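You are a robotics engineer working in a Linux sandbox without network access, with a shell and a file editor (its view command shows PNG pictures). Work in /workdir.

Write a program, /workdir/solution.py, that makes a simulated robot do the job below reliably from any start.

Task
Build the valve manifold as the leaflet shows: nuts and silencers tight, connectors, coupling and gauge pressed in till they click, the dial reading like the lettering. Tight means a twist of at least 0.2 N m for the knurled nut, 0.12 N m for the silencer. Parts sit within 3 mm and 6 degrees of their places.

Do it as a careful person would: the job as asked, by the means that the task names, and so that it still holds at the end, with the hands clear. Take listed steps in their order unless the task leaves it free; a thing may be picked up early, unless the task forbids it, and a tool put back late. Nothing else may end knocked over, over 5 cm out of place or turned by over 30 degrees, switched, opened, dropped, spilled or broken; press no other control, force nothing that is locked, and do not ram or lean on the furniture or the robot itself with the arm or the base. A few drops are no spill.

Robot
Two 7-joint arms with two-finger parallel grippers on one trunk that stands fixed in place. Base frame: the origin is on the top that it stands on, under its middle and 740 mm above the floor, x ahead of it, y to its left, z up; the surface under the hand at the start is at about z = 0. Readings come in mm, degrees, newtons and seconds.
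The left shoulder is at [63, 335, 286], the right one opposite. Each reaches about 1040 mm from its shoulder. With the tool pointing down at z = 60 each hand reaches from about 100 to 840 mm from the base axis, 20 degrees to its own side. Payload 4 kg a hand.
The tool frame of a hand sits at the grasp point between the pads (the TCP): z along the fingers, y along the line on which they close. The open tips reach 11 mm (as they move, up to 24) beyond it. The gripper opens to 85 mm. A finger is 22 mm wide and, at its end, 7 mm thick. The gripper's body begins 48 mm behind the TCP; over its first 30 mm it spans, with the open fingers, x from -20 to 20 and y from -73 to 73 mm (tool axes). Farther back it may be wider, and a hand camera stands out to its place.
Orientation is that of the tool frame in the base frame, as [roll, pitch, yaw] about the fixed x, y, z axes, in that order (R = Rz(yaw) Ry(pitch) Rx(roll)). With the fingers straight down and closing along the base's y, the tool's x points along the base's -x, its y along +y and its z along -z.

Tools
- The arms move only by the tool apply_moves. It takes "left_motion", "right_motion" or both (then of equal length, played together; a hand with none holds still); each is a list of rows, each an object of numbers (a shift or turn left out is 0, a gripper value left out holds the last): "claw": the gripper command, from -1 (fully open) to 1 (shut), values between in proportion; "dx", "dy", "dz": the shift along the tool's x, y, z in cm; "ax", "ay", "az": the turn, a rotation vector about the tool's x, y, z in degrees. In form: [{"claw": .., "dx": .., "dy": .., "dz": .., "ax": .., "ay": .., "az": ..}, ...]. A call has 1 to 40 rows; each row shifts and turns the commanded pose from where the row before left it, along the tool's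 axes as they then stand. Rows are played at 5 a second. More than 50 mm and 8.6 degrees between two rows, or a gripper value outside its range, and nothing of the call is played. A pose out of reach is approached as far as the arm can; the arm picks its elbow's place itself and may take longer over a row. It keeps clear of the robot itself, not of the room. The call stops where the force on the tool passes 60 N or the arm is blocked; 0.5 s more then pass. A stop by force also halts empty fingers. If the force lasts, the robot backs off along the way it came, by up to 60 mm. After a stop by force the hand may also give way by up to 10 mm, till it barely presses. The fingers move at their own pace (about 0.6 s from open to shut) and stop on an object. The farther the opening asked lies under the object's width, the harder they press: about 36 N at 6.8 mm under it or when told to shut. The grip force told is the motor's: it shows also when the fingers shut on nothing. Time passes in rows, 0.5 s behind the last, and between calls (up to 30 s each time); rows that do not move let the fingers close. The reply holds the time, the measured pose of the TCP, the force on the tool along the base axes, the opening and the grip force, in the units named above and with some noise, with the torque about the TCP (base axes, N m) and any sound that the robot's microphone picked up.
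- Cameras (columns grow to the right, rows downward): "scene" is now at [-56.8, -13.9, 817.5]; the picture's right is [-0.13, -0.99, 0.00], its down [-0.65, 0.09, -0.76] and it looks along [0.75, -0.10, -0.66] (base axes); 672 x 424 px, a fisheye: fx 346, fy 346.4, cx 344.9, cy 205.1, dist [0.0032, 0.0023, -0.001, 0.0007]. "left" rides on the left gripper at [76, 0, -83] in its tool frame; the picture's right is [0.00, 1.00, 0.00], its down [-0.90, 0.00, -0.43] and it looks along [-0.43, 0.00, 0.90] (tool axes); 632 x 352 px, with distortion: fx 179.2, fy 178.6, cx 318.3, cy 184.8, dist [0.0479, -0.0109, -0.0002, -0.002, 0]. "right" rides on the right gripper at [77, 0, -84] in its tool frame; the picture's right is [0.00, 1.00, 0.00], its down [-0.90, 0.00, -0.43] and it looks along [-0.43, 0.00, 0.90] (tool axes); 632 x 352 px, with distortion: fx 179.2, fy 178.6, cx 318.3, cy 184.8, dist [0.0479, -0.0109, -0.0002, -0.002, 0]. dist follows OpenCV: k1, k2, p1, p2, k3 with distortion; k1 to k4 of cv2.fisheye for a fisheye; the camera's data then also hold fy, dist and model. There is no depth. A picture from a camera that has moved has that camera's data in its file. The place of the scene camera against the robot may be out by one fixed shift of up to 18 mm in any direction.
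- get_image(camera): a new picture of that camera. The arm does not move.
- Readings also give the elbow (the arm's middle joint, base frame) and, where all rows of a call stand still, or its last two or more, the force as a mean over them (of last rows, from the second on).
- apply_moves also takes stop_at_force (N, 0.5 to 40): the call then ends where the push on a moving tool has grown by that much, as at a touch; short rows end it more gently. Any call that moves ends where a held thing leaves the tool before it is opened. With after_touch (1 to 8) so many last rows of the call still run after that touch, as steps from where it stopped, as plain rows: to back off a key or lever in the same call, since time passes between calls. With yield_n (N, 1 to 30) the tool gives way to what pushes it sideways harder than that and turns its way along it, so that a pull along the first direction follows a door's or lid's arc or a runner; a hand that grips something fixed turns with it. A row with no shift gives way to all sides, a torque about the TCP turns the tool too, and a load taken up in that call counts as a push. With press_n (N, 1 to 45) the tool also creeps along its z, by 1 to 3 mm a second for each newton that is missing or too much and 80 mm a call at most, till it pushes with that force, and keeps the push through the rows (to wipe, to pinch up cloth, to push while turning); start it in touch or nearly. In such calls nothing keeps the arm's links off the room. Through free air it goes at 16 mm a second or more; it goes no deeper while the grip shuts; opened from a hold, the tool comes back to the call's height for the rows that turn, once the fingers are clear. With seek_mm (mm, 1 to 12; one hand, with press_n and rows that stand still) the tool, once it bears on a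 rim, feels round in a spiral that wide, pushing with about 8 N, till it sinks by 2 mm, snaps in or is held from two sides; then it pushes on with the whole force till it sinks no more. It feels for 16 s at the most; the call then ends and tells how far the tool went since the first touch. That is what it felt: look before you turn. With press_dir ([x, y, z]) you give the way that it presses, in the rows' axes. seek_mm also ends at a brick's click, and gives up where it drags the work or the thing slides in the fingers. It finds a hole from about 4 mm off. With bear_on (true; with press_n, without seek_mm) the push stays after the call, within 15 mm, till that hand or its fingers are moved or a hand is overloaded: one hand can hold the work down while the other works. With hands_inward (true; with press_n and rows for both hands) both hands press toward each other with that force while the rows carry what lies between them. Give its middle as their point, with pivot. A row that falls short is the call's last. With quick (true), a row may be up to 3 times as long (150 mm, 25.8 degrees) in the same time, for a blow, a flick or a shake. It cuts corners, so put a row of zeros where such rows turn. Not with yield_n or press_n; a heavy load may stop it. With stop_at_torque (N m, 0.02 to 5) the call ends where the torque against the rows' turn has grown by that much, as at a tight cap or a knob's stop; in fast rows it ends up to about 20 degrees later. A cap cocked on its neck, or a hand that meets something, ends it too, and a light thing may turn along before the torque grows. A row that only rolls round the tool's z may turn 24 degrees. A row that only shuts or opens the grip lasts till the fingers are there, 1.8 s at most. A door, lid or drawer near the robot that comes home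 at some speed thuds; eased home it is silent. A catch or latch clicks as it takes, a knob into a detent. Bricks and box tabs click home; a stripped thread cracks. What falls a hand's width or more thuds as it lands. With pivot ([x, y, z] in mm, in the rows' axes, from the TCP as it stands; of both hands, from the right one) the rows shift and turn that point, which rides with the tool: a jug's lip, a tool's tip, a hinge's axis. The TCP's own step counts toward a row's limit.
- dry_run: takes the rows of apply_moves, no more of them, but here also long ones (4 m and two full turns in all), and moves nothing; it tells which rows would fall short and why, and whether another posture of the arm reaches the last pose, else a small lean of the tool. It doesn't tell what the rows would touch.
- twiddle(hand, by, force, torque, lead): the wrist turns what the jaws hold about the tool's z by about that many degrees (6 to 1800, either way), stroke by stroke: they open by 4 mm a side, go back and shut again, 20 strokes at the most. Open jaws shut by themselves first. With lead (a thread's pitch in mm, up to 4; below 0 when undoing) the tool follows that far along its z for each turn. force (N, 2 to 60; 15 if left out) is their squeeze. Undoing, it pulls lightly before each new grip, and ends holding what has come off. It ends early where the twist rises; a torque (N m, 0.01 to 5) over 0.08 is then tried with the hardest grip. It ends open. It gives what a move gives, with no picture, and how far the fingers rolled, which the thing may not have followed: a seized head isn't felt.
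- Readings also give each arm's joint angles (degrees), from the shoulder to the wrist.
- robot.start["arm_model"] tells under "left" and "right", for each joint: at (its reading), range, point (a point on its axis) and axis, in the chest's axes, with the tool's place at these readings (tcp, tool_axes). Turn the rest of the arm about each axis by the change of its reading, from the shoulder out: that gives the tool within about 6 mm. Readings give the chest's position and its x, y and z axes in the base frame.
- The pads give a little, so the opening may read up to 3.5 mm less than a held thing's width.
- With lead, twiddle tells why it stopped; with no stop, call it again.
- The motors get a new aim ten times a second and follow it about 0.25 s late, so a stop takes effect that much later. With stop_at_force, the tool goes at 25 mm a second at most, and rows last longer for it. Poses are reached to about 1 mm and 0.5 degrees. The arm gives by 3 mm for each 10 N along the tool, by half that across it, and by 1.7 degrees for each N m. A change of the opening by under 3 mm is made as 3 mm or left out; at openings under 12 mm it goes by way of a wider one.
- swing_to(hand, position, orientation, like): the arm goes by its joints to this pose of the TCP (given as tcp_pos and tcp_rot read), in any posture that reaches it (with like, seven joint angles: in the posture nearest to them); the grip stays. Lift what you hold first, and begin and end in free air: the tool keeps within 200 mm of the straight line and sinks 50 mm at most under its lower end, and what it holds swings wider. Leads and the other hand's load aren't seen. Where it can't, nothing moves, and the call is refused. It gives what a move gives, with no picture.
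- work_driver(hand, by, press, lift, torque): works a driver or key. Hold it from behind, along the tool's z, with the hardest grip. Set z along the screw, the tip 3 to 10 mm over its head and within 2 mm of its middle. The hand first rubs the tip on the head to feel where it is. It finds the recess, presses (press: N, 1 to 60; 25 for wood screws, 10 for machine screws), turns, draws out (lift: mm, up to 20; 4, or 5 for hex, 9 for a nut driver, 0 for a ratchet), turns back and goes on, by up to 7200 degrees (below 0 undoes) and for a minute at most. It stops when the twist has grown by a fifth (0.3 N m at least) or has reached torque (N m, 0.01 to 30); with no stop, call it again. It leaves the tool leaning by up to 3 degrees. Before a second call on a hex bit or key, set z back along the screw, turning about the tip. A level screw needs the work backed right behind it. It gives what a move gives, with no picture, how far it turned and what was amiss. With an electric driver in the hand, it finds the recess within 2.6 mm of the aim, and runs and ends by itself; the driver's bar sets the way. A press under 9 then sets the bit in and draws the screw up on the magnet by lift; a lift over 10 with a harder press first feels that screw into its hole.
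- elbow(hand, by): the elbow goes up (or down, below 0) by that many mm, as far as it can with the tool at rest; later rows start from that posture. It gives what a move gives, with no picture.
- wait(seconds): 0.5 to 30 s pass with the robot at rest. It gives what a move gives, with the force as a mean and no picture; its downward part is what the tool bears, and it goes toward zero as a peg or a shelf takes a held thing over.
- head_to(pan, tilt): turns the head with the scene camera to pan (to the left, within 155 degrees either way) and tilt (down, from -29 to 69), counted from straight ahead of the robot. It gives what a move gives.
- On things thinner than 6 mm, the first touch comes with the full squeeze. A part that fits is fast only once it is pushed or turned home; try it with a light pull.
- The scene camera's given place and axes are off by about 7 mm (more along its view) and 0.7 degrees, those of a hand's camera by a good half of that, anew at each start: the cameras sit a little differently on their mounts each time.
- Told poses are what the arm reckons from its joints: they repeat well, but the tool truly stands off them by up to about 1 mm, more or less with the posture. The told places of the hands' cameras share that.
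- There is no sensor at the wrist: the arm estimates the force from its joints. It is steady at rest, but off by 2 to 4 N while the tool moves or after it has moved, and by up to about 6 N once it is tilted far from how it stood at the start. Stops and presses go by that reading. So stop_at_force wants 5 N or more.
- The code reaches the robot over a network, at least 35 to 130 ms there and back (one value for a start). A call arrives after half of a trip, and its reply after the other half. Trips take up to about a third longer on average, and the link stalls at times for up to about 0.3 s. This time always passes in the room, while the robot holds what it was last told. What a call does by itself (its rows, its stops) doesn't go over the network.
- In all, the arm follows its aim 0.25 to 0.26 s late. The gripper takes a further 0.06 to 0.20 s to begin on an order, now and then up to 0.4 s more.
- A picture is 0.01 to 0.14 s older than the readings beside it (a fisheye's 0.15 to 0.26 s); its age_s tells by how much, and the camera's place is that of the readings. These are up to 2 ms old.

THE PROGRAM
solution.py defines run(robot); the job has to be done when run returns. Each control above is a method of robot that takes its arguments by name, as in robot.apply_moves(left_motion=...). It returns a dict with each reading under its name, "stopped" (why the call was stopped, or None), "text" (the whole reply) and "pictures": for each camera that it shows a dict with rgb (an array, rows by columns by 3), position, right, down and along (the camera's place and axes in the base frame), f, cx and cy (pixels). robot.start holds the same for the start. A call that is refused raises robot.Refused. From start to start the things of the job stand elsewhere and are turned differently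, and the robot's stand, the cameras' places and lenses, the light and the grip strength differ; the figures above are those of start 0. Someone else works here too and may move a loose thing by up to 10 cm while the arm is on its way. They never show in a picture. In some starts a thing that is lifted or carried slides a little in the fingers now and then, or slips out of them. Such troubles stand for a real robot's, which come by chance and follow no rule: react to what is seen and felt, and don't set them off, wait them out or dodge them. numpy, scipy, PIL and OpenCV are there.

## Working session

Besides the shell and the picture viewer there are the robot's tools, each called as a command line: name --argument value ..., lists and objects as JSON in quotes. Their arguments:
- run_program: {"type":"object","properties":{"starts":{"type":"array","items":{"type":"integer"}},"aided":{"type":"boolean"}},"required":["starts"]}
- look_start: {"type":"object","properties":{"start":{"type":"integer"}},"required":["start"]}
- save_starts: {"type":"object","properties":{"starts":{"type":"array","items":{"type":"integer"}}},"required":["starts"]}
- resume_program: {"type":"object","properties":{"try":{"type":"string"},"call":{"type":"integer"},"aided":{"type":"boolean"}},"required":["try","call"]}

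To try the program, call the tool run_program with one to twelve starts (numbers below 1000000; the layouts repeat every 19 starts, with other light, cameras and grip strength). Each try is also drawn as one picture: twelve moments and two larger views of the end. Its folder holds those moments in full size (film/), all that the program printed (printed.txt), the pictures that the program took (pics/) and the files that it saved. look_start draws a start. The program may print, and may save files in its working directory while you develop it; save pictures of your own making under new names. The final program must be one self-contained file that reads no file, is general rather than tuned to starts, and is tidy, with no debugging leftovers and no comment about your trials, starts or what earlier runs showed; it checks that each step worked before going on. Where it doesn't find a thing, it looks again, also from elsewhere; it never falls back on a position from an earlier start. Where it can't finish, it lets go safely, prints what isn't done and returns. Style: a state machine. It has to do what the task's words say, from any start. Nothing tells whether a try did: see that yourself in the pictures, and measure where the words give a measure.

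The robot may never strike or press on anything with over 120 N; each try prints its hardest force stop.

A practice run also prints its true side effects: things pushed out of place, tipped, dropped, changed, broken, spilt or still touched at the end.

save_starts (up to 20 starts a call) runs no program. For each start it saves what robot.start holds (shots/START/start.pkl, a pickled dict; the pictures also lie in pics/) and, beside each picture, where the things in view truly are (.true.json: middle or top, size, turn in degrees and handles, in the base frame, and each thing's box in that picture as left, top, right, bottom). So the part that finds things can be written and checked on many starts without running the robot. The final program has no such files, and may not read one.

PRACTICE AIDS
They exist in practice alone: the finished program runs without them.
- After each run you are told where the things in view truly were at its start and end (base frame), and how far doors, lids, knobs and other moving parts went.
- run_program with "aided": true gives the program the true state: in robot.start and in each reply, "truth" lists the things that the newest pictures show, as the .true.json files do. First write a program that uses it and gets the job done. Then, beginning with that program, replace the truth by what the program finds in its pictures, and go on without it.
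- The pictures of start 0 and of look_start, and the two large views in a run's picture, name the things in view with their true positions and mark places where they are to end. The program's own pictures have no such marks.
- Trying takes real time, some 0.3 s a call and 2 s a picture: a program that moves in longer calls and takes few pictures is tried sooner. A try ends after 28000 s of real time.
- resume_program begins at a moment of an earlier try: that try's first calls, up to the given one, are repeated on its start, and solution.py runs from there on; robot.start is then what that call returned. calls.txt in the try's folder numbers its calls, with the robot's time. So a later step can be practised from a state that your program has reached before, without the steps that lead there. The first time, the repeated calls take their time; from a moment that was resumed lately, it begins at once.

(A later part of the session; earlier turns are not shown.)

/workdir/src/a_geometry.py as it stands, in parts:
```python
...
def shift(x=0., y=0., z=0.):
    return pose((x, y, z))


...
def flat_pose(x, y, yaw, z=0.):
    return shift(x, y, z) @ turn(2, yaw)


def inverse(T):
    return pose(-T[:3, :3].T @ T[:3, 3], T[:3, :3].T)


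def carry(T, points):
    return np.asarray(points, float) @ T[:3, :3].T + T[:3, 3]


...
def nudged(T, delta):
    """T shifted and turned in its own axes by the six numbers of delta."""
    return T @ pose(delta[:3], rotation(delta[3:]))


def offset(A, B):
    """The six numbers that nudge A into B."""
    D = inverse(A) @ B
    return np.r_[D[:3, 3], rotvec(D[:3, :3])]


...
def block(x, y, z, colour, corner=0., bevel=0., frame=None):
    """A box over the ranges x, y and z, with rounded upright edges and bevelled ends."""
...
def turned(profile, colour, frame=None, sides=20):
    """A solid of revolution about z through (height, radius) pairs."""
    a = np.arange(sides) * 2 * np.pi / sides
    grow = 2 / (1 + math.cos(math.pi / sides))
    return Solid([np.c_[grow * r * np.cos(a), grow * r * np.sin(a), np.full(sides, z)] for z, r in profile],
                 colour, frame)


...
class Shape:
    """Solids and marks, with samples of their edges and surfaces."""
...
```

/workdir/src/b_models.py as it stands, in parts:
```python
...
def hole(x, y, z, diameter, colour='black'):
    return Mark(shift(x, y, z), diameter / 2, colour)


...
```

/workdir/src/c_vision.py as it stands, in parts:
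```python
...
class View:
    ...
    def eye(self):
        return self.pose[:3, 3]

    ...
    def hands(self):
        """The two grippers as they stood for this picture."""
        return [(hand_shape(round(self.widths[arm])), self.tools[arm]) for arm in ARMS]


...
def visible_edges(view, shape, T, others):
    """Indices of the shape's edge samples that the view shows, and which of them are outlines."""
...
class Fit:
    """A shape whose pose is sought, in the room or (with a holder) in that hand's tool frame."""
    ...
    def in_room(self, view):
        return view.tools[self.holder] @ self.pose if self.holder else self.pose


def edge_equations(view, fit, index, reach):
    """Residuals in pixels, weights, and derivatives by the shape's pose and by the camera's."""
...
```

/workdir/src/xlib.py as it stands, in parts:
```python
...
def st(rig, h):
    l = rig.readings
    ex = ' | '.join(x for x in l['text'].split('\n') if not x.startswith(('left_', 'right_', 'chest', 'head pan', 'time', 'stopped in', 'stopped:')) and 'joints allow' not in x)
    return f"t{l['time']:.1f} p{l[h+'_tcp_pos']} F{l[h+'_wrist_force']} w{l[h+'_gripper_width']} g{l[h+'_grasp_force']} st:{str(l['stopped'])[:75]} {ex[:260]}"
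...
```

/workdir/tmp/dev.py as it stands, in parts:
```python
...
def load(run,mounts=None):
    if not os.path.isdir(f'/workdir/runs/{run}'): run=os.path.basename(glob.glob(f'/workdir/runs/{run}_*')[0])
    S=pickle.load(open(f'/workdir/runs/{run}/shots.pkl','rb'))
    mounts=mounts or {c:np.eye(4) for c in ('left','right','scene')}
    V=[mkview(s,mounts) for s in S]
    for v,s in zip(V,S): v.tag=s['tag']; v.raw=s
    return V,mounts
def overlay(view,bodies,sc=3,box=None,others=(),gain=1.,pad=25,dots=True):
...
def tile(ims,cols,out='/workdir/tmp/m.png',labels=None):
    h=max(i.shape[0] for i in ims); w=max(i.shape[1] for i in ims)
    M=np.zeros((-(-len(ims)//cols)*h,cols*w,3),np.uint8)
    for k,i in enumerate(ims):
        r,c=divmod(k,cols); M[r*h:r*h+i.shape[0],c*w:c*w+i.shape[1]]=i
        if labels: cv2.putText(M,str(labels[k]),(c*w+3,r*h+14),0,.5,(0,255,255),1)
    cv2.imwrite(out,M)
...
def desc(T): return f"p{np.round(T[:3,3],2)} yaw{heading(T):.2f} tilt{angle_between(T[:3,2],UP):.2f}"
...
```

View /workdir/tmp/m.png

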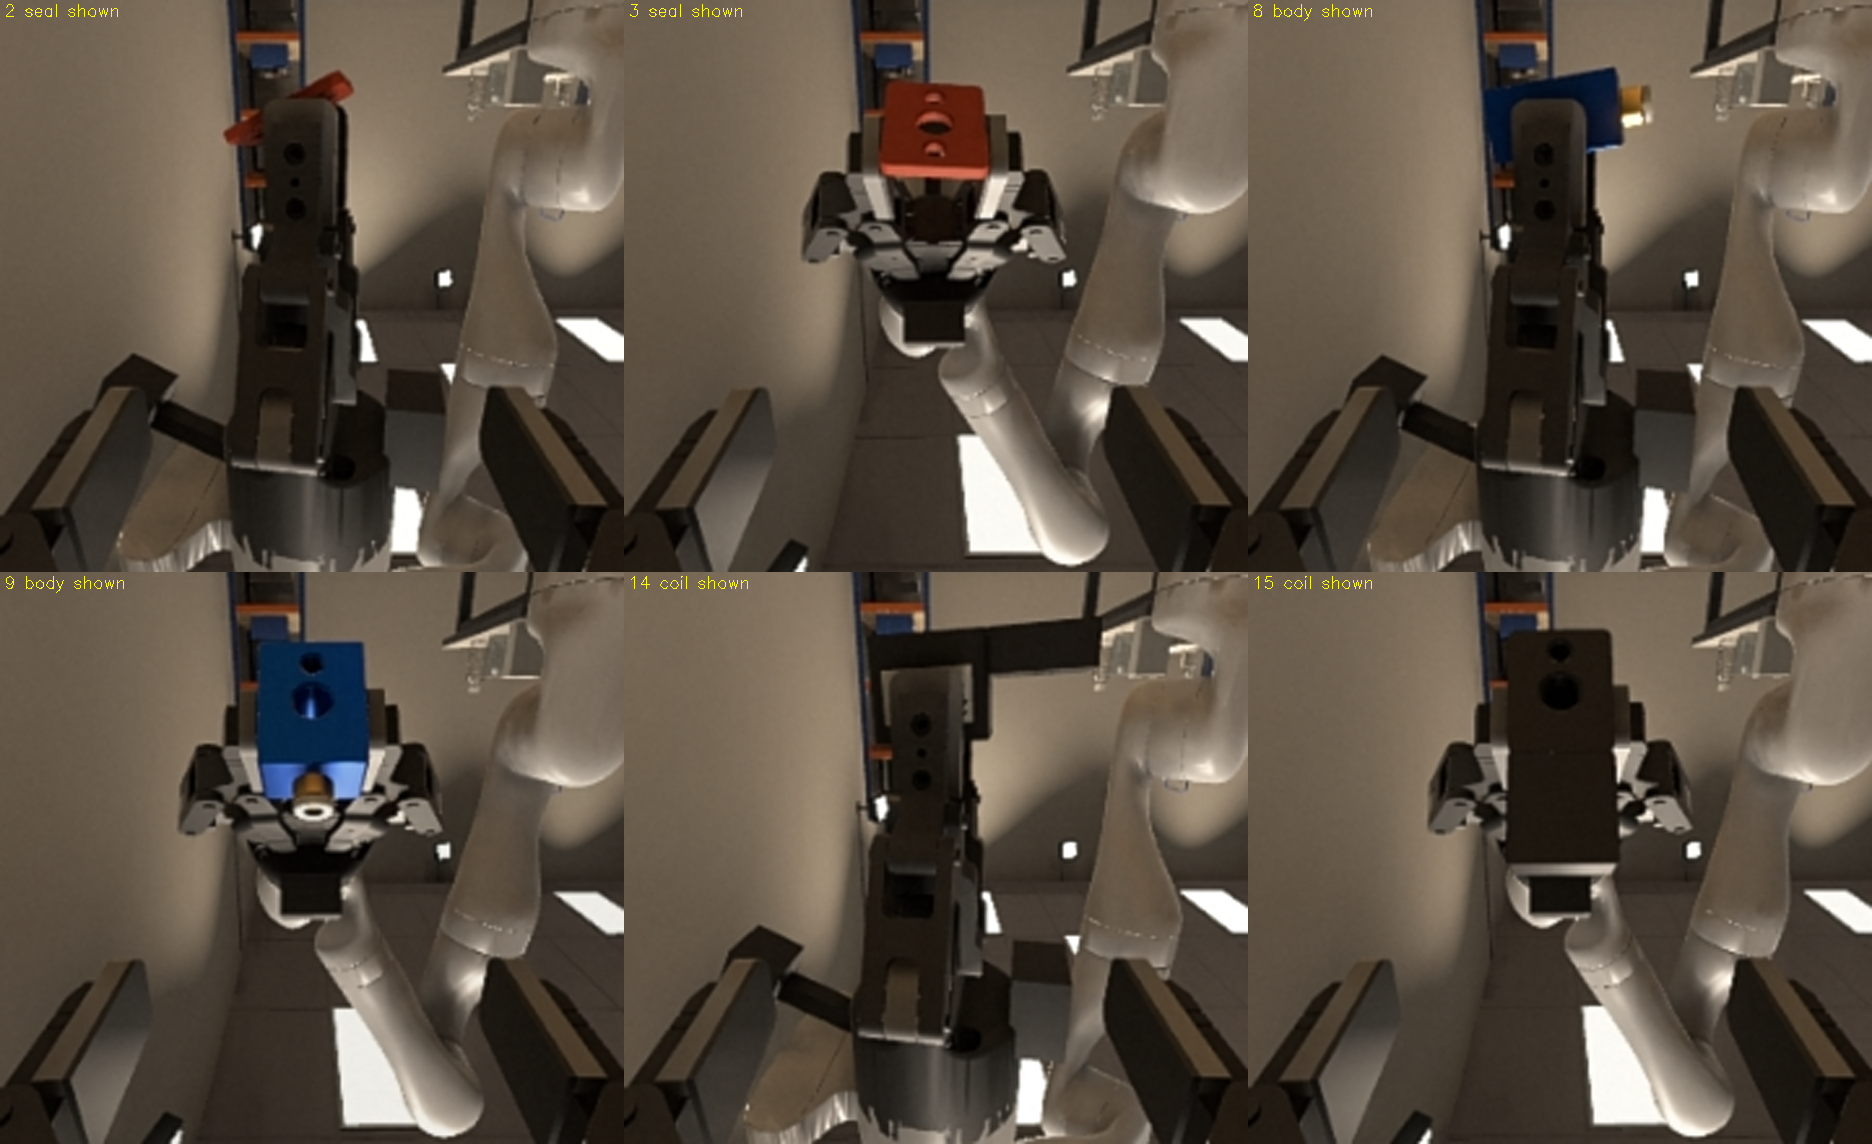

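```bash
cd /workdir; python - <<'E'
import json,glob
for f in sorted(glob.glob('shots/16/pics/*.true.json')):
    d=json.load(open(f)); print(f, type(d))
    for t in (d if isinstance(d,list) else d.get('things',d)): print('  ',t)
E
ls runs/010_start16 runs/010_start16/*| head -40
```

```text
shots/16/pics/000_left.true.json <class 'dict'>
   {'name': 'valve manifold', 'centre': [235.0, 35.0, 49.0], 'size': [260.0, 110.0, 97.0], 'yaw': -107.0, 'tilt': 0, 'foot_top_z': [0.0, 97.0], 'box': [46, -9, 243, 57]}
   {'name': 'seal plate', 'centre': [253.0, 420.0, 31.0], 'size': [32.0, 42.0, 4.0], 'yaw': -108.0, 'tilt': 0, 'foot_top_z': [29.0, 33.0], 'box': [401, -8, 429, 12]}
   {'name': 'valve body', 'centre': [325.0, 397.0, 37.0], 'size': [32.0, 52.0, 29.0], 'yaw': -108.0, 'tilt': 0, 'foot_top_z': [22.0, 51.0], 'box': [375, 30, 410, 76]}
   {'name': 'solenoid coil', 'centre': [418.0, 368.0, 38.0], 'size': [30.0, 70.0, 32.0], 'yaw': -108.0, 'tilt': 0, 'foot_top_z': [22.0, 54.0], 'box': [351, 94, 383, 141]}
   {'name': 'seal plate', 'centre': [235.0, 362.0, 31.0], 'size': [32.0, 42.0, 4.0], 'yaw': -108.0, 'tilt': 0, 'foot_top_z': [29.0, 33.0]}
   {'name': 'valve body', 'centre': [306.0, 339.0, 37.0], 'size': [32.0, 52.0, 29.0], 'yaw': -108.0, 'tilt': 0, 'foot_top_z': [22.0, 51.0], 'box': [340, 13, 372, 63]}
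   {'name': 'solenoid coil', 'centre': [400.0, 310.0, 38.0], 'size': [30.0, 70.0, 32.0], 'yaw': -108.0, 'tilt': 0, 'foot_top_z': [22.0, 54.0], 'box': [321, 81, 350, 130]}
   {'name': 'seal plate', 'centre': [216.0, 304.0, 31.0], 'size': [32.0, 42.0, 4.0], 'yaw': -108.0, 'tilt': 0, 'foot_top_z': [29.0, 33.0]}
   {'name': 'valve body', 'centre': [288.0, 281.0, 37.0], 'size': [32.0, 52.0, 29.0], 'yaw': -108.0, 'tilt': 0, 'foot_top_z': [22.0, 51.0], 'box': [302, -5, 332, 49]}
   {'name': 'solenoid coil', 'centre': [381.0, 252.0, 38.0], 'size': [30.0, 70.0, 32.0], 'yaw': -108.0, 'tilt': 0, 'foot_top_z': [22.0, 54.0], 'box': [286, 68, 315, 119]}
   {'name': 'knurled nut', 'centre': [227.0, -267.0, 29.0], 'size': [25.0, 25.0, 13.0], 'yaw': -176.0, 'tilt': 0, 'foot_top_z': [22.0, 35.0]}
   {'name': 'coil connector', 'centre': [293.0, -263.0, 31.0], 'size': [24.0, 38.0, 36.0], 'yaw': -86.0, 'tilt': 0, 'foot_top_z': [13.0, 49.0], 'box': [-24, 36, -18, 47]}
   {'name': 'knurled nut', 'centre': [231.0, -328.0, 29.0], 'size': [25.0, 25.0, 13.0], 'yaw': -176.0, 'tilt': 0, 'foot_top_z': [22.0, 35.0]}
   {'name': 'coil connector', 'centre': [297.0, -324.0, 31.0], 'size': [24.0, 38.0, 36.0], 'yaw': -86.0, 'tilt': 0, 'foot_top_z': [13.0, 49.0]}
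   {'name': 'knurled nut', 'centre': [235.0, -389.0, 29.0], 'size': [25.0, 25.0, 13.0], 'yaw': -176.0, 'tilt': 0, 'foot_top_z': [22.0, 35.0]}
   {'name': 'coil connector', 'centre': [301.0, -384.0, 31.0], 'size': [24.0, 38.0, 36.0], 'yaw': -86.0, 'tilt': 0, 'foot_top_z': [13.0, 49.0]}
shots/16/pics/000_right.true.json <class 'dict'>
   {'name': 'valve manifold', 'centre': [235.0, 35.0, 49.0], 'size': [260.0, 110.0, 97.0], 'yaw': -107.0, 'tilt': 0, 'foot_top_z': [0.0, 97.0], 'box': [331, -8, 511, 77]}
   {'name': 'seal plate', 'centre': [253.0, 420.0, 31.0], 'size': [32.0, 42.0, 4.0], 'yaw': -108.0, 'tilt': 0, 'foot_top_z': [29.0, 33.0], 'box': [623, 6, 652, 44]}
   {'name': 'valve body', 'centre': [325.0, 397.0, 37.0], 'size': [32.0, 52.0, 29.0], 'yaw': -108.0, 'tilt': 0, 'foot_top_z': [22.0, 51.0], 'box': [584, 52, 632, 90]}
   {'name': 'solenoid coil', 'centre': [418.0, 368.0, 38.0], 'size': [30.0, 70.0, 32.0], 'yaw': -108.0, 'tilt': 0, 'foot_top_z': [22.0, 54.0], 'box': [540, 104, 588, 145]}
   {'name': 'seal plate', 'centre': [235.0, 362.0, 31.0], 'size': [32.0, 42.0, 4.0], 'yaw': -108.0, 'tilt': 0, 'foot_top_z': [29.0, 33.0], 'box': [600, -5, 637, 30]}
   {'name': 'valve body', 'centre': [306.0, 339.0, 37.0], 'size': [32.0, 52.0, 29.0], 'yaw': -108.0, 'tilt': 0, 'foot_top_z': [22.0, 51.0], 'box': [560, 40, 608, 79]}
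   {'name': 'solenoid coil', 'centre': [400.0, 310.0, 38.0], 'size': [30.0, 70.0, 32.0], 'yaw': -108.0, 'tilt': 0, 'foot_top_z': [22.0, 54.0], 'box': [516, 94, 563, 137]}
   {'name': 'seal plate', 'centre': [216.0, 304.0, 31.0], 'size': [32.0, 42.0, 4.0], 'yaw': -108.0, 'tilt': 0, 'foot_top_z': [29.0, 33.0], 'box': [574, -7, 602, 12]}
   {'name': 'valve body', 'centre': [288.0, 281.0, 37.0], 'size': [32.0, 52.0, 29.0], 'yaw': -108.0, 'tilt': 0, 'foot_top_z': [22.0, 51.0], 'box': [532, 26, 580, 67]}
   {'name': 'solenoid coil', 'centre': [381.0, 252.0, 38.0], 'size': [30.0, 70.0, 32.0], 'yaw': -108.0, 'tilt': 0, 'foot_top_z': [22.0, 54.0], 'box': [491, 83, 536, 128]}
   {'name': 'knurled nut', 'centre': [227.0, -267.0, 29.0], 'size': [25.0, 25.0, 13.0], 'yaw': -176.0, 'tilt': 0, 'foot_top_z': [22.0, 35.0], 'box': [220, -8, 241, 15]}
   {'name': 'coil connector', 'centre': [293.0, -263.0, 31.0], 'size': [24.0, 38.0, 36.0], 'yaw': -86.0, 'tilt': 0, 'foot_top_z': [13.0, 49.0], 'box': [230, 37, 253, 68]}
   {'name': 'knurled nut', 'centre': [231.0, -328.0, 29.0], 'size': [25.0, 25.0, 13.0], 'yaw': -176.0, 'tilt': 0, 'foot_top_z': [22.0, 35.0], 'box': [181, -9, 204, 18]}
   {'name': 'coil connector', 'centre': [297.0, -324.0, 31.0], 'size': [24.0, 38.0, 36.0], 'yaw': -86.0, 'tilt': 0, 'foot_top_z': [13.0, 49.0], 'box': [194, 40, 219, 70]}
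   {'name': 'knurled nut', 'centre': [235.0, -389.0, 29.0], 'size': [25.0, 25.0, 13.0], 'yaw': -176.0, 'tilt': 0, 'foot_top_z': [22.0, 35.0], 'box': [142, -5, 167, 20]}
   {'name': 'coil connector', 'centre': [301.0, -384.0, 31.0], 'size': [24.0, 38.0, 36.0], 'yaw': -86.0, 'tilt': 0, 'foot_top_z': [13.0, 49.0], 'box': [157, 42, 186, 72]}
shots/16/pics/000_scene.true.json <class 'dict'>
   {'name': 'valve manifold', 'centre': [235.0, 35.0, 49.0], 'size': [260.0, 110.0, 97.0], 'yaw': -107.0, 'tilt': 0, 'foot_top_z': [0.0, 97.0], 'box': [236, 283, 352, 340]}
   {'name': 'seal plate', 'centre': [253.0, 420.0, 31.0], 'size': [32.0, 42.0, 4.0], 'yaw': -108.0, 'tilt': 0, 'foot_top_z': [29.0, 33.0], 'box': [138, 311, 156, 331]}
   {'name': 'valve body', 'centre': [325.0, 397.0, 37.0], 'size': [32.0, 52.0, 29.0], 'yaw': -108.0, 'tilt': 0, 'foot_top_z': [22.0, 51.0], 'box': [147, 282, 166, 305]}
   {'name': 'solenoid coil', 'centre': [418.0, 368.0, 38.0], 'size': [30.0, 70.0, 32.0], 'yaw': -108.0, 'tilt': 0, 'foot_top_z': [22.0, 54.0], 'box': [158, 245, 179, 277]}
   {'name': 'seal plate', 'centre': [235.0, 362.0, 31.0], 'size': [32.0, 42.0, 4.0], 'yaw': -108.0, 'tilt': 0, 'foot_top_z': [29.0, 33.0], 'box': [157, 316, 176, 336]}
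   {'name': 'valve body', 'centre': [306.0, 339.0, 37.0], 'size': [32.0, 52.0, 29.0], 'yaw': -108.0, 'tilt': 0, 'foot_top_z': [22.0, 51.0], 'box': [166, 286, 186, 309]}
   {'name': 'solenoid coil', 'centre': [400.0, 310.0, 38.0], 'size': [30.0, 70.0, 32.0], 'yaw': -108.0, 'tilt': 0, 'foot_top_z': [22.0, 54.0], 'box': [177, 249, 198, 279]}
   {'name': 'seal plate', 'centre': [216.0, 304.0, 31.0], 'size': [32.0, 42.0, 4.0], 'yaw': -108.0, 'tilt': 0, 'foot_top_z': [29.0, 33.0], 'box': [178, 321, 197, 341]}
   {'name': 'valve body', 'centre': [288.0, 281.0, 37.0], 'size': [32.0, 52.0, 29.0], 'yaw': -108.0, 'tilt': 0, 'foot_top_z': [22.0, 51.0], 'box': [186, 290, 207, 314]}
   {'name': 'solenoid coil', 'centre': [381.0, 252.0, 38.0], 'size': [30.0, 70.0, 32.0], 'yaw': -108.0, 'tilt': 0, 'foot_top_z': [22.0, 54.0], 'box': [196, 251, 217, 283]}
   {'name': 'knurled nut', 'centre': [227.0, -267.0, 29.0], 'size': [25.0, 25.0, 13.0], 'yaw': -176.0, 'tilt': 0, 'foot_top_z': [22.0, 35.0], 'box': [414, 283, 424, 295]}
   {'name': 'coil connector', 'centre': [293.0, -263.0, 31.0], 'size': [24.0, 38.0, 36.0], 'yaw': -86.0, 'tilt': 0, 'foot_top_z': [13.0, 49.0], 'box': [402, 255, 416, 272]}
   {'name': 'knurled nut', 'centre': [231.0, -328.0, 29.0], 'size': [25.0, 25.0, 13.0], 'yaw': -176.0, 'tilt': 0, 'foot_top_z': [22.0, 35.0], 'box': [435, 276, 447, 288]}
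   {'name': 'coil connector', 'centre': [297.0, -324.0, 31.0], 'size': [24.0, 38.0, 36.0], 'yaw': -86.0, 'tilt': 0, 'foot_top_z': [13.0, 49.0], 'box': [425, 249, 438, 267]}
   {'name': 'knurled nut', 'centre': [235.0, -389.0, 29.0], 'size': [25.0, 25.0, 13.0], 'yaw': -176.0, 'tilt': 0, 'foot_top_z': [22.0, 35.0], 'box': [456, 270, 468, 281]}
   {'name': 'coil connector', 'centre': [301.0, -384.0, 31.0], 'size': [24.0, 38.0, 36.0], 'yaw': -86.0, 'tilt': 0, 'foot_top_z': [13.0, 49.0], 'box': [445, 244, 458, 260]}
runs/010_start16/calls.txt
runs/010_start16/film.png
runs/010_start16/printed.txt
runs/010_start16/shots.pkl
runs/010_start16/solution.py

runs/010_start16:
calls.txt
film
film.png
pics
printed.txt
shots.pkl
solution.py

runs/010_start16/film:
00_0s.png
01_16s.png
02_29s.png
03_45s.png
04_55s.png
05_67s.png
06_90s.png
07_102s.png
08_114s.png
09_130s.png
10_149s.png
11_161s.png

runs/010_start16/pics:
000_left.json
000_left.png
000_right.json
000_right.png
000_scene.json
000_scene.png
007_left.json
007_left.png
013_left.json
013_left.png
```

```bash
cd /workdir; cat >> tmp/dev.py <<'E'
def bundle(groups,views,cams=None,its=8,reach=(4,3,2,1.5),others=(),focal=False,quiet=False):
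    """groups: list of dict(build,dims,poses,sigma,[holder],[views],[fixed],[prior]); joint fit with camera mounts (and focal scale)"""
    cams=cams or {}; names=list(cams); n=0
    for G in groups:
        G['free']=[k for k in G['dims'] if k not in G.get('fixed',())]; G['d0']=dict(G['dims']); G['at']=n; n+=len(G['free'])
        G['fits']=[Fit(None,T,G['sigma'],G.get('holder')) for T in G['poses']]; G['pat']=n; n+=6*len(G['fits'])
    cat=n; n+=7*len(names); fs={c:1. for c in names}
    for it in range(its):
        H=np.zeros((n,n)); g=np.zeros(n); st=np.zeros(n); pull=np.zeros(n); rs=[]
        for G in groups:
            G['shape']=G['build'](G['dims'])
            for f in G['fits']: f.shape=G['shape']
        for G in groups:
            sh=G['shape']; alt=[]
            for k in G['free']:
                d=dict(G['dims']); d[k]+=1e-4; s2=G['build'](d)
                if len(s2.points)!=len(sh.points): d[k]-=2e-4; s2=G['build'](d); alt.append((sh.points-s2.points)/1e-4 if len(s2.points)==len(sh.points) else 0*sh.points)
                else: alt.append((s2.points-sh.points)/1e-4)
            m=len(alt); st[G['at']:G['at']+m]=1/G.get('prior',2.)**2; pull[G['at']:G['at']+m]=[G['d0'][k]-G['dims'][k] for k in G['free']]
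            for i,f in enumerate(G['fits']):
                p=G['pat']+6*i; st[p:p+6]=1/f.sigma**2; pull[p:p+6]=offset(f.pose,f.prior)
                for v in G.get('views',views):
                    oth=[(q.shape,q.in_room(v)) for G2 in groups if v in G2.get('views',views) for q in G2['fits'] if q is not f]
                    idx,o=visible_edges(v,sh,f.in_room(v),oth+list(others)+v.hands())
                    if len(idx)<4: continue
                    r,l,s,Js,Jc=edge_equations(v,f,idx,reach[min(it,len(reach)-1)])
                    w=l*s/(1+(r/max(.6,.3*reach[min(it,len(reach)-1)]))**2)**2*np.where(o|sh.is_mark[idx],1,.4); rs.append(r[s>0])
                    J=np.zeros((len(idx),n))
                    if m: J[:,G['at']:G['at']+m]=np.stack([(a[idx]*Js[:,:3]).sum(1) for a in alt],1)
                    J[:,p:p+6]=Js
                    if v.camera in names:
                        c=cat+7*names.index(v.camera); J[:,c:c+6]=Jc
                        Q=carry(inverse(v.pose)@f.in_room(v),sh.points[idx]); J[:,c+6]=-(Jc[:,0]*Q[:,0]+Jc[:,1]*Q[:,1])*.01
                    H+=J.T@(J*w[:,None]); g+=J.T@(w*r)
        for j,c in enumerate(names):
            p=cat+7*j; st[p:p+6]=1/np.array(cams[c],float)**2; pull[p:p+6]=offset(views[0].mounts[c],np.eye(4)); st[p+6]=1 if focal else 1e12; pull[p+6]=(1-fs[c])*100
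        C=np.linalg.inv(H+np.diag(st)); dl=C@(g+st*pull)
        for G in groups:
            for j,k in enumerate(G['free']): G['dims'][k]+=dl[G['at']+j]
            for i,f in enumerate(G['fits']): f.pose=nudged(f.pose,dl[G['pat']+6*i:G['pat']+6*i+6])
        for j,c in enumerate(names):
            p=cat+7*j; views[0].mounts[c]=nudged(views[0].mounts[c],dl[p:p+6]); fs[c]*=1+dl[p+6]*.01
            for v in set(views)|{v for G in groups for v in G.get('views',[])}:
                if v.camera==c: v.focal=v.focal*(1+dl[p+6]*.01)
    sd=np.sqrt(np.diag(C))
    for G in groups:
        G['shape']=G['build'](G['dims']); G['poses']=[f.pose for f in G['fits']]
        if quiet: continue
        print(G.get('name',''),' '.join(f"{k}={G['dims'][k]:.2f}({sd[G['at']+j]:.2f})" for j,k in enumerate(G['free'])))
        for f in G['fits']: print('    ',desc(f.pose))
    for j,c in enumerate(names): print(c,offset(np.eye(4),views[0].mounts[c]),sd[cat+7*j:cat+7*j+7],'f',round(fs[c],4))
    print('med r',np.median(np.abs(np.concatenate(rs))).round(3))
    return groups
E
cat > tmp/c5.py <<'E'
exec(open('/workdir/tmp/dev.py').read())
def build(d):
    PT=d['pt']
    return Shape([block((-130-d['ex'],130+d['ex']),(-55-d['ey'],55+d['ey']),(d['z0'],PT),'alu',corner=1)]
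   + [turned([(PT,d['r']),(d['h1'],d['r'])],'brass',shift(x*d['p'],d['sy'])) for x in (-1,0,1)]
   + [turned([(d['h1'],d['r2']),(d['h2'],d['r2'])],'brass',shift(x*d['p'],d['sy'])) for x in (-1,0,1)]
   + [turned([(PT,d['rp']),(d['hp'],d['rp'])],'steel',shift(x*d['p'],d['py'])) for x in (-1,0,1)],
   [hole(x*d['vx'],d['vy'],PT,d['vd']) for x in (-1,1)]+[hole(d['gx'],d['gy'],PT,d['gd']),hole(d['ax'],d['ay'],PT,d['ad'])]+[hole(x*d['p'],d['hy'],PT,d['hd']) for x in (-1,0,1)],spacing=3)
for focal in (False,True):
  for arm,sl in (('left',slice(0,8)),('right',slice(8,16))):
    V,M=load('004',pickle.load(open('tmp/m004.pkl','rb')))
    d=dict(pt=27,ex=0,ey=0,z0=0,r=4.6,h1=84,r2=3.9,h2=97,p=58,sy=22,rp=2,hp=37,py=35,vx=111,vy=30,vd=14,gx=-105,gy=-30,gd=10,ax=105,ay=-30,ad=12,hy=9,hd=5)
    G=bundle([dict(build=build,dims=d,poses=[flat_pose(235.3,35.7,-106.6)],sigma=(5,5,.01,1,1,3))],V[sl],{arm:[4,4,4,.5,.5,.5]},focal=focal)
tile([overlay(V[i],[(G[0]['shape'],G[0]['poses'][0])],950,'auto',pad=8) for i in (8,12,13,15)],2)
E
python tmp/c5.py
```

```text
 pt=26.36(0.56) ex=0.05(0.38) ey=0.05(0.17) z0=-0.62(0.86) r=4.68(0.06) h1=84.29(0.70) r2=3.90(0.07) h2=95.38(0.74) p=58.12(0.20) sy=22.04(0.13) rp=2.25(0.13) hp=38.10(0.98) py=35.22(0.20) vx=110.63(0.35) vy=29.91(0.16) vd=13.86(0.19) gx=-105.09(0.39) gy=-30.15(0.24) gd=9.59(0.32) ax=104.65(0.36) ay=-29.77(0.20) ad=12.13(0.26) hy=9.02(0.17) hd=4.76(0.23)
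     p[234.98  35.74   0.  ] yaw-106.63 tilt0.08
left [-0.42  0.89 -0.11  0.02 -0.2   0.14] [0.15 0.32 0.96 0.05 0.06 0.14 0.  ] f 1.0
med r 0.206
 pt=27.60(0.57) ex=-0.35(0.37) ey=-0.14(0.16) z0=-0.02(0.72) r=4.72(0.06) h1=84.75(0.69) r2=3.87(0.07) h2=95.18(0.68) p=57.99(0.20) sy=22.04(0.14) rp=2.31(0.13) hp=37.84(0.94) py=35.12(0.20) vx=110.41(0.35) vy=29.76(0.16) vd=13.96(0.20) gx=-104.80(0.38) gy=-29.87(0.23) gd=9.84(0.31) ax=104.82(0.35) ay=-29.89(0.20) ad=11.53(0.25) hy=9.03(0.17) hd=4.89(0.23)
     p[236.43  35.96   0.  ] yaw-106.55 tilt0.06
right [-1.84 -1.47  0.2  -0.01  0.08  0.18] [0.15 0.31 0.94 0.05 0.06 0.14 0.  ] f 1.0
med r 0.207
 pt=26.50(0.57) ex=-0.14(0.43) ey=-0.03(0.19) z0=-0.34(0.89) r=4.68(0.06) h1=84.35(0.71) r2=3.92(0.07) h2=95.43(0.74) p=58.06(0.21) sy=22.02(0.14) rp=2.27(0.13) hp=38.15(0.98) py=35.14(0.21) vx=110.47(0.39) vy=29.87(0.17) vd=13.83(0.19) gx=-104.90(0.42) gy=-30.09(0.24) gd=9.59(0.32) ax=104.49(0.39) ay=-29.72(0.20) ad=12.11(0.25) hy=9.01(0.17) hd=4.75(0.23)
     p[234.98  35.74   0.  ] yaw-106.65 tilt0.09
left [-0.4   0.83 -0.45 -0.   -0.21  0.16] [0.15 0.33 0.99 0.05 0.06 0.14 0.24] f 1.0028
med r 0.203
 pt=27.60(0.59) ex=-0.35(0.44) ey=-0.14(0.19) z0=-0.05(0.77) r=4.72(0.06) h1=84.75(0.70) r2=3.88(0.07) h2=95.18(0.68) p=57.98(0.21) sy=22.04(0.14) rp=2.30(0.13) hp=37.83(0.94) py=35.12(0.21) vx=110.41(0.40) vy=29.75(0.17) vd=13.94(0.20) gx=-104.80(0.42) gy=-29.87(0.23) gd=9.84(0.31) ax=104.82(0.39) ay=-29.89(0.21) ad=11.53(0.25) hy=9.03(0.17) hd=4.89(0.23)
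     p[236.43  35.96   0.  ] yaw-106.56 tilt0.05
right [-1.84 -1.46  0.21 -0.01  0.08  0.19] [0.15 0.32 0.96 0.05 0.06 0.14 0.25] f 0.9999
med r 0.206
```

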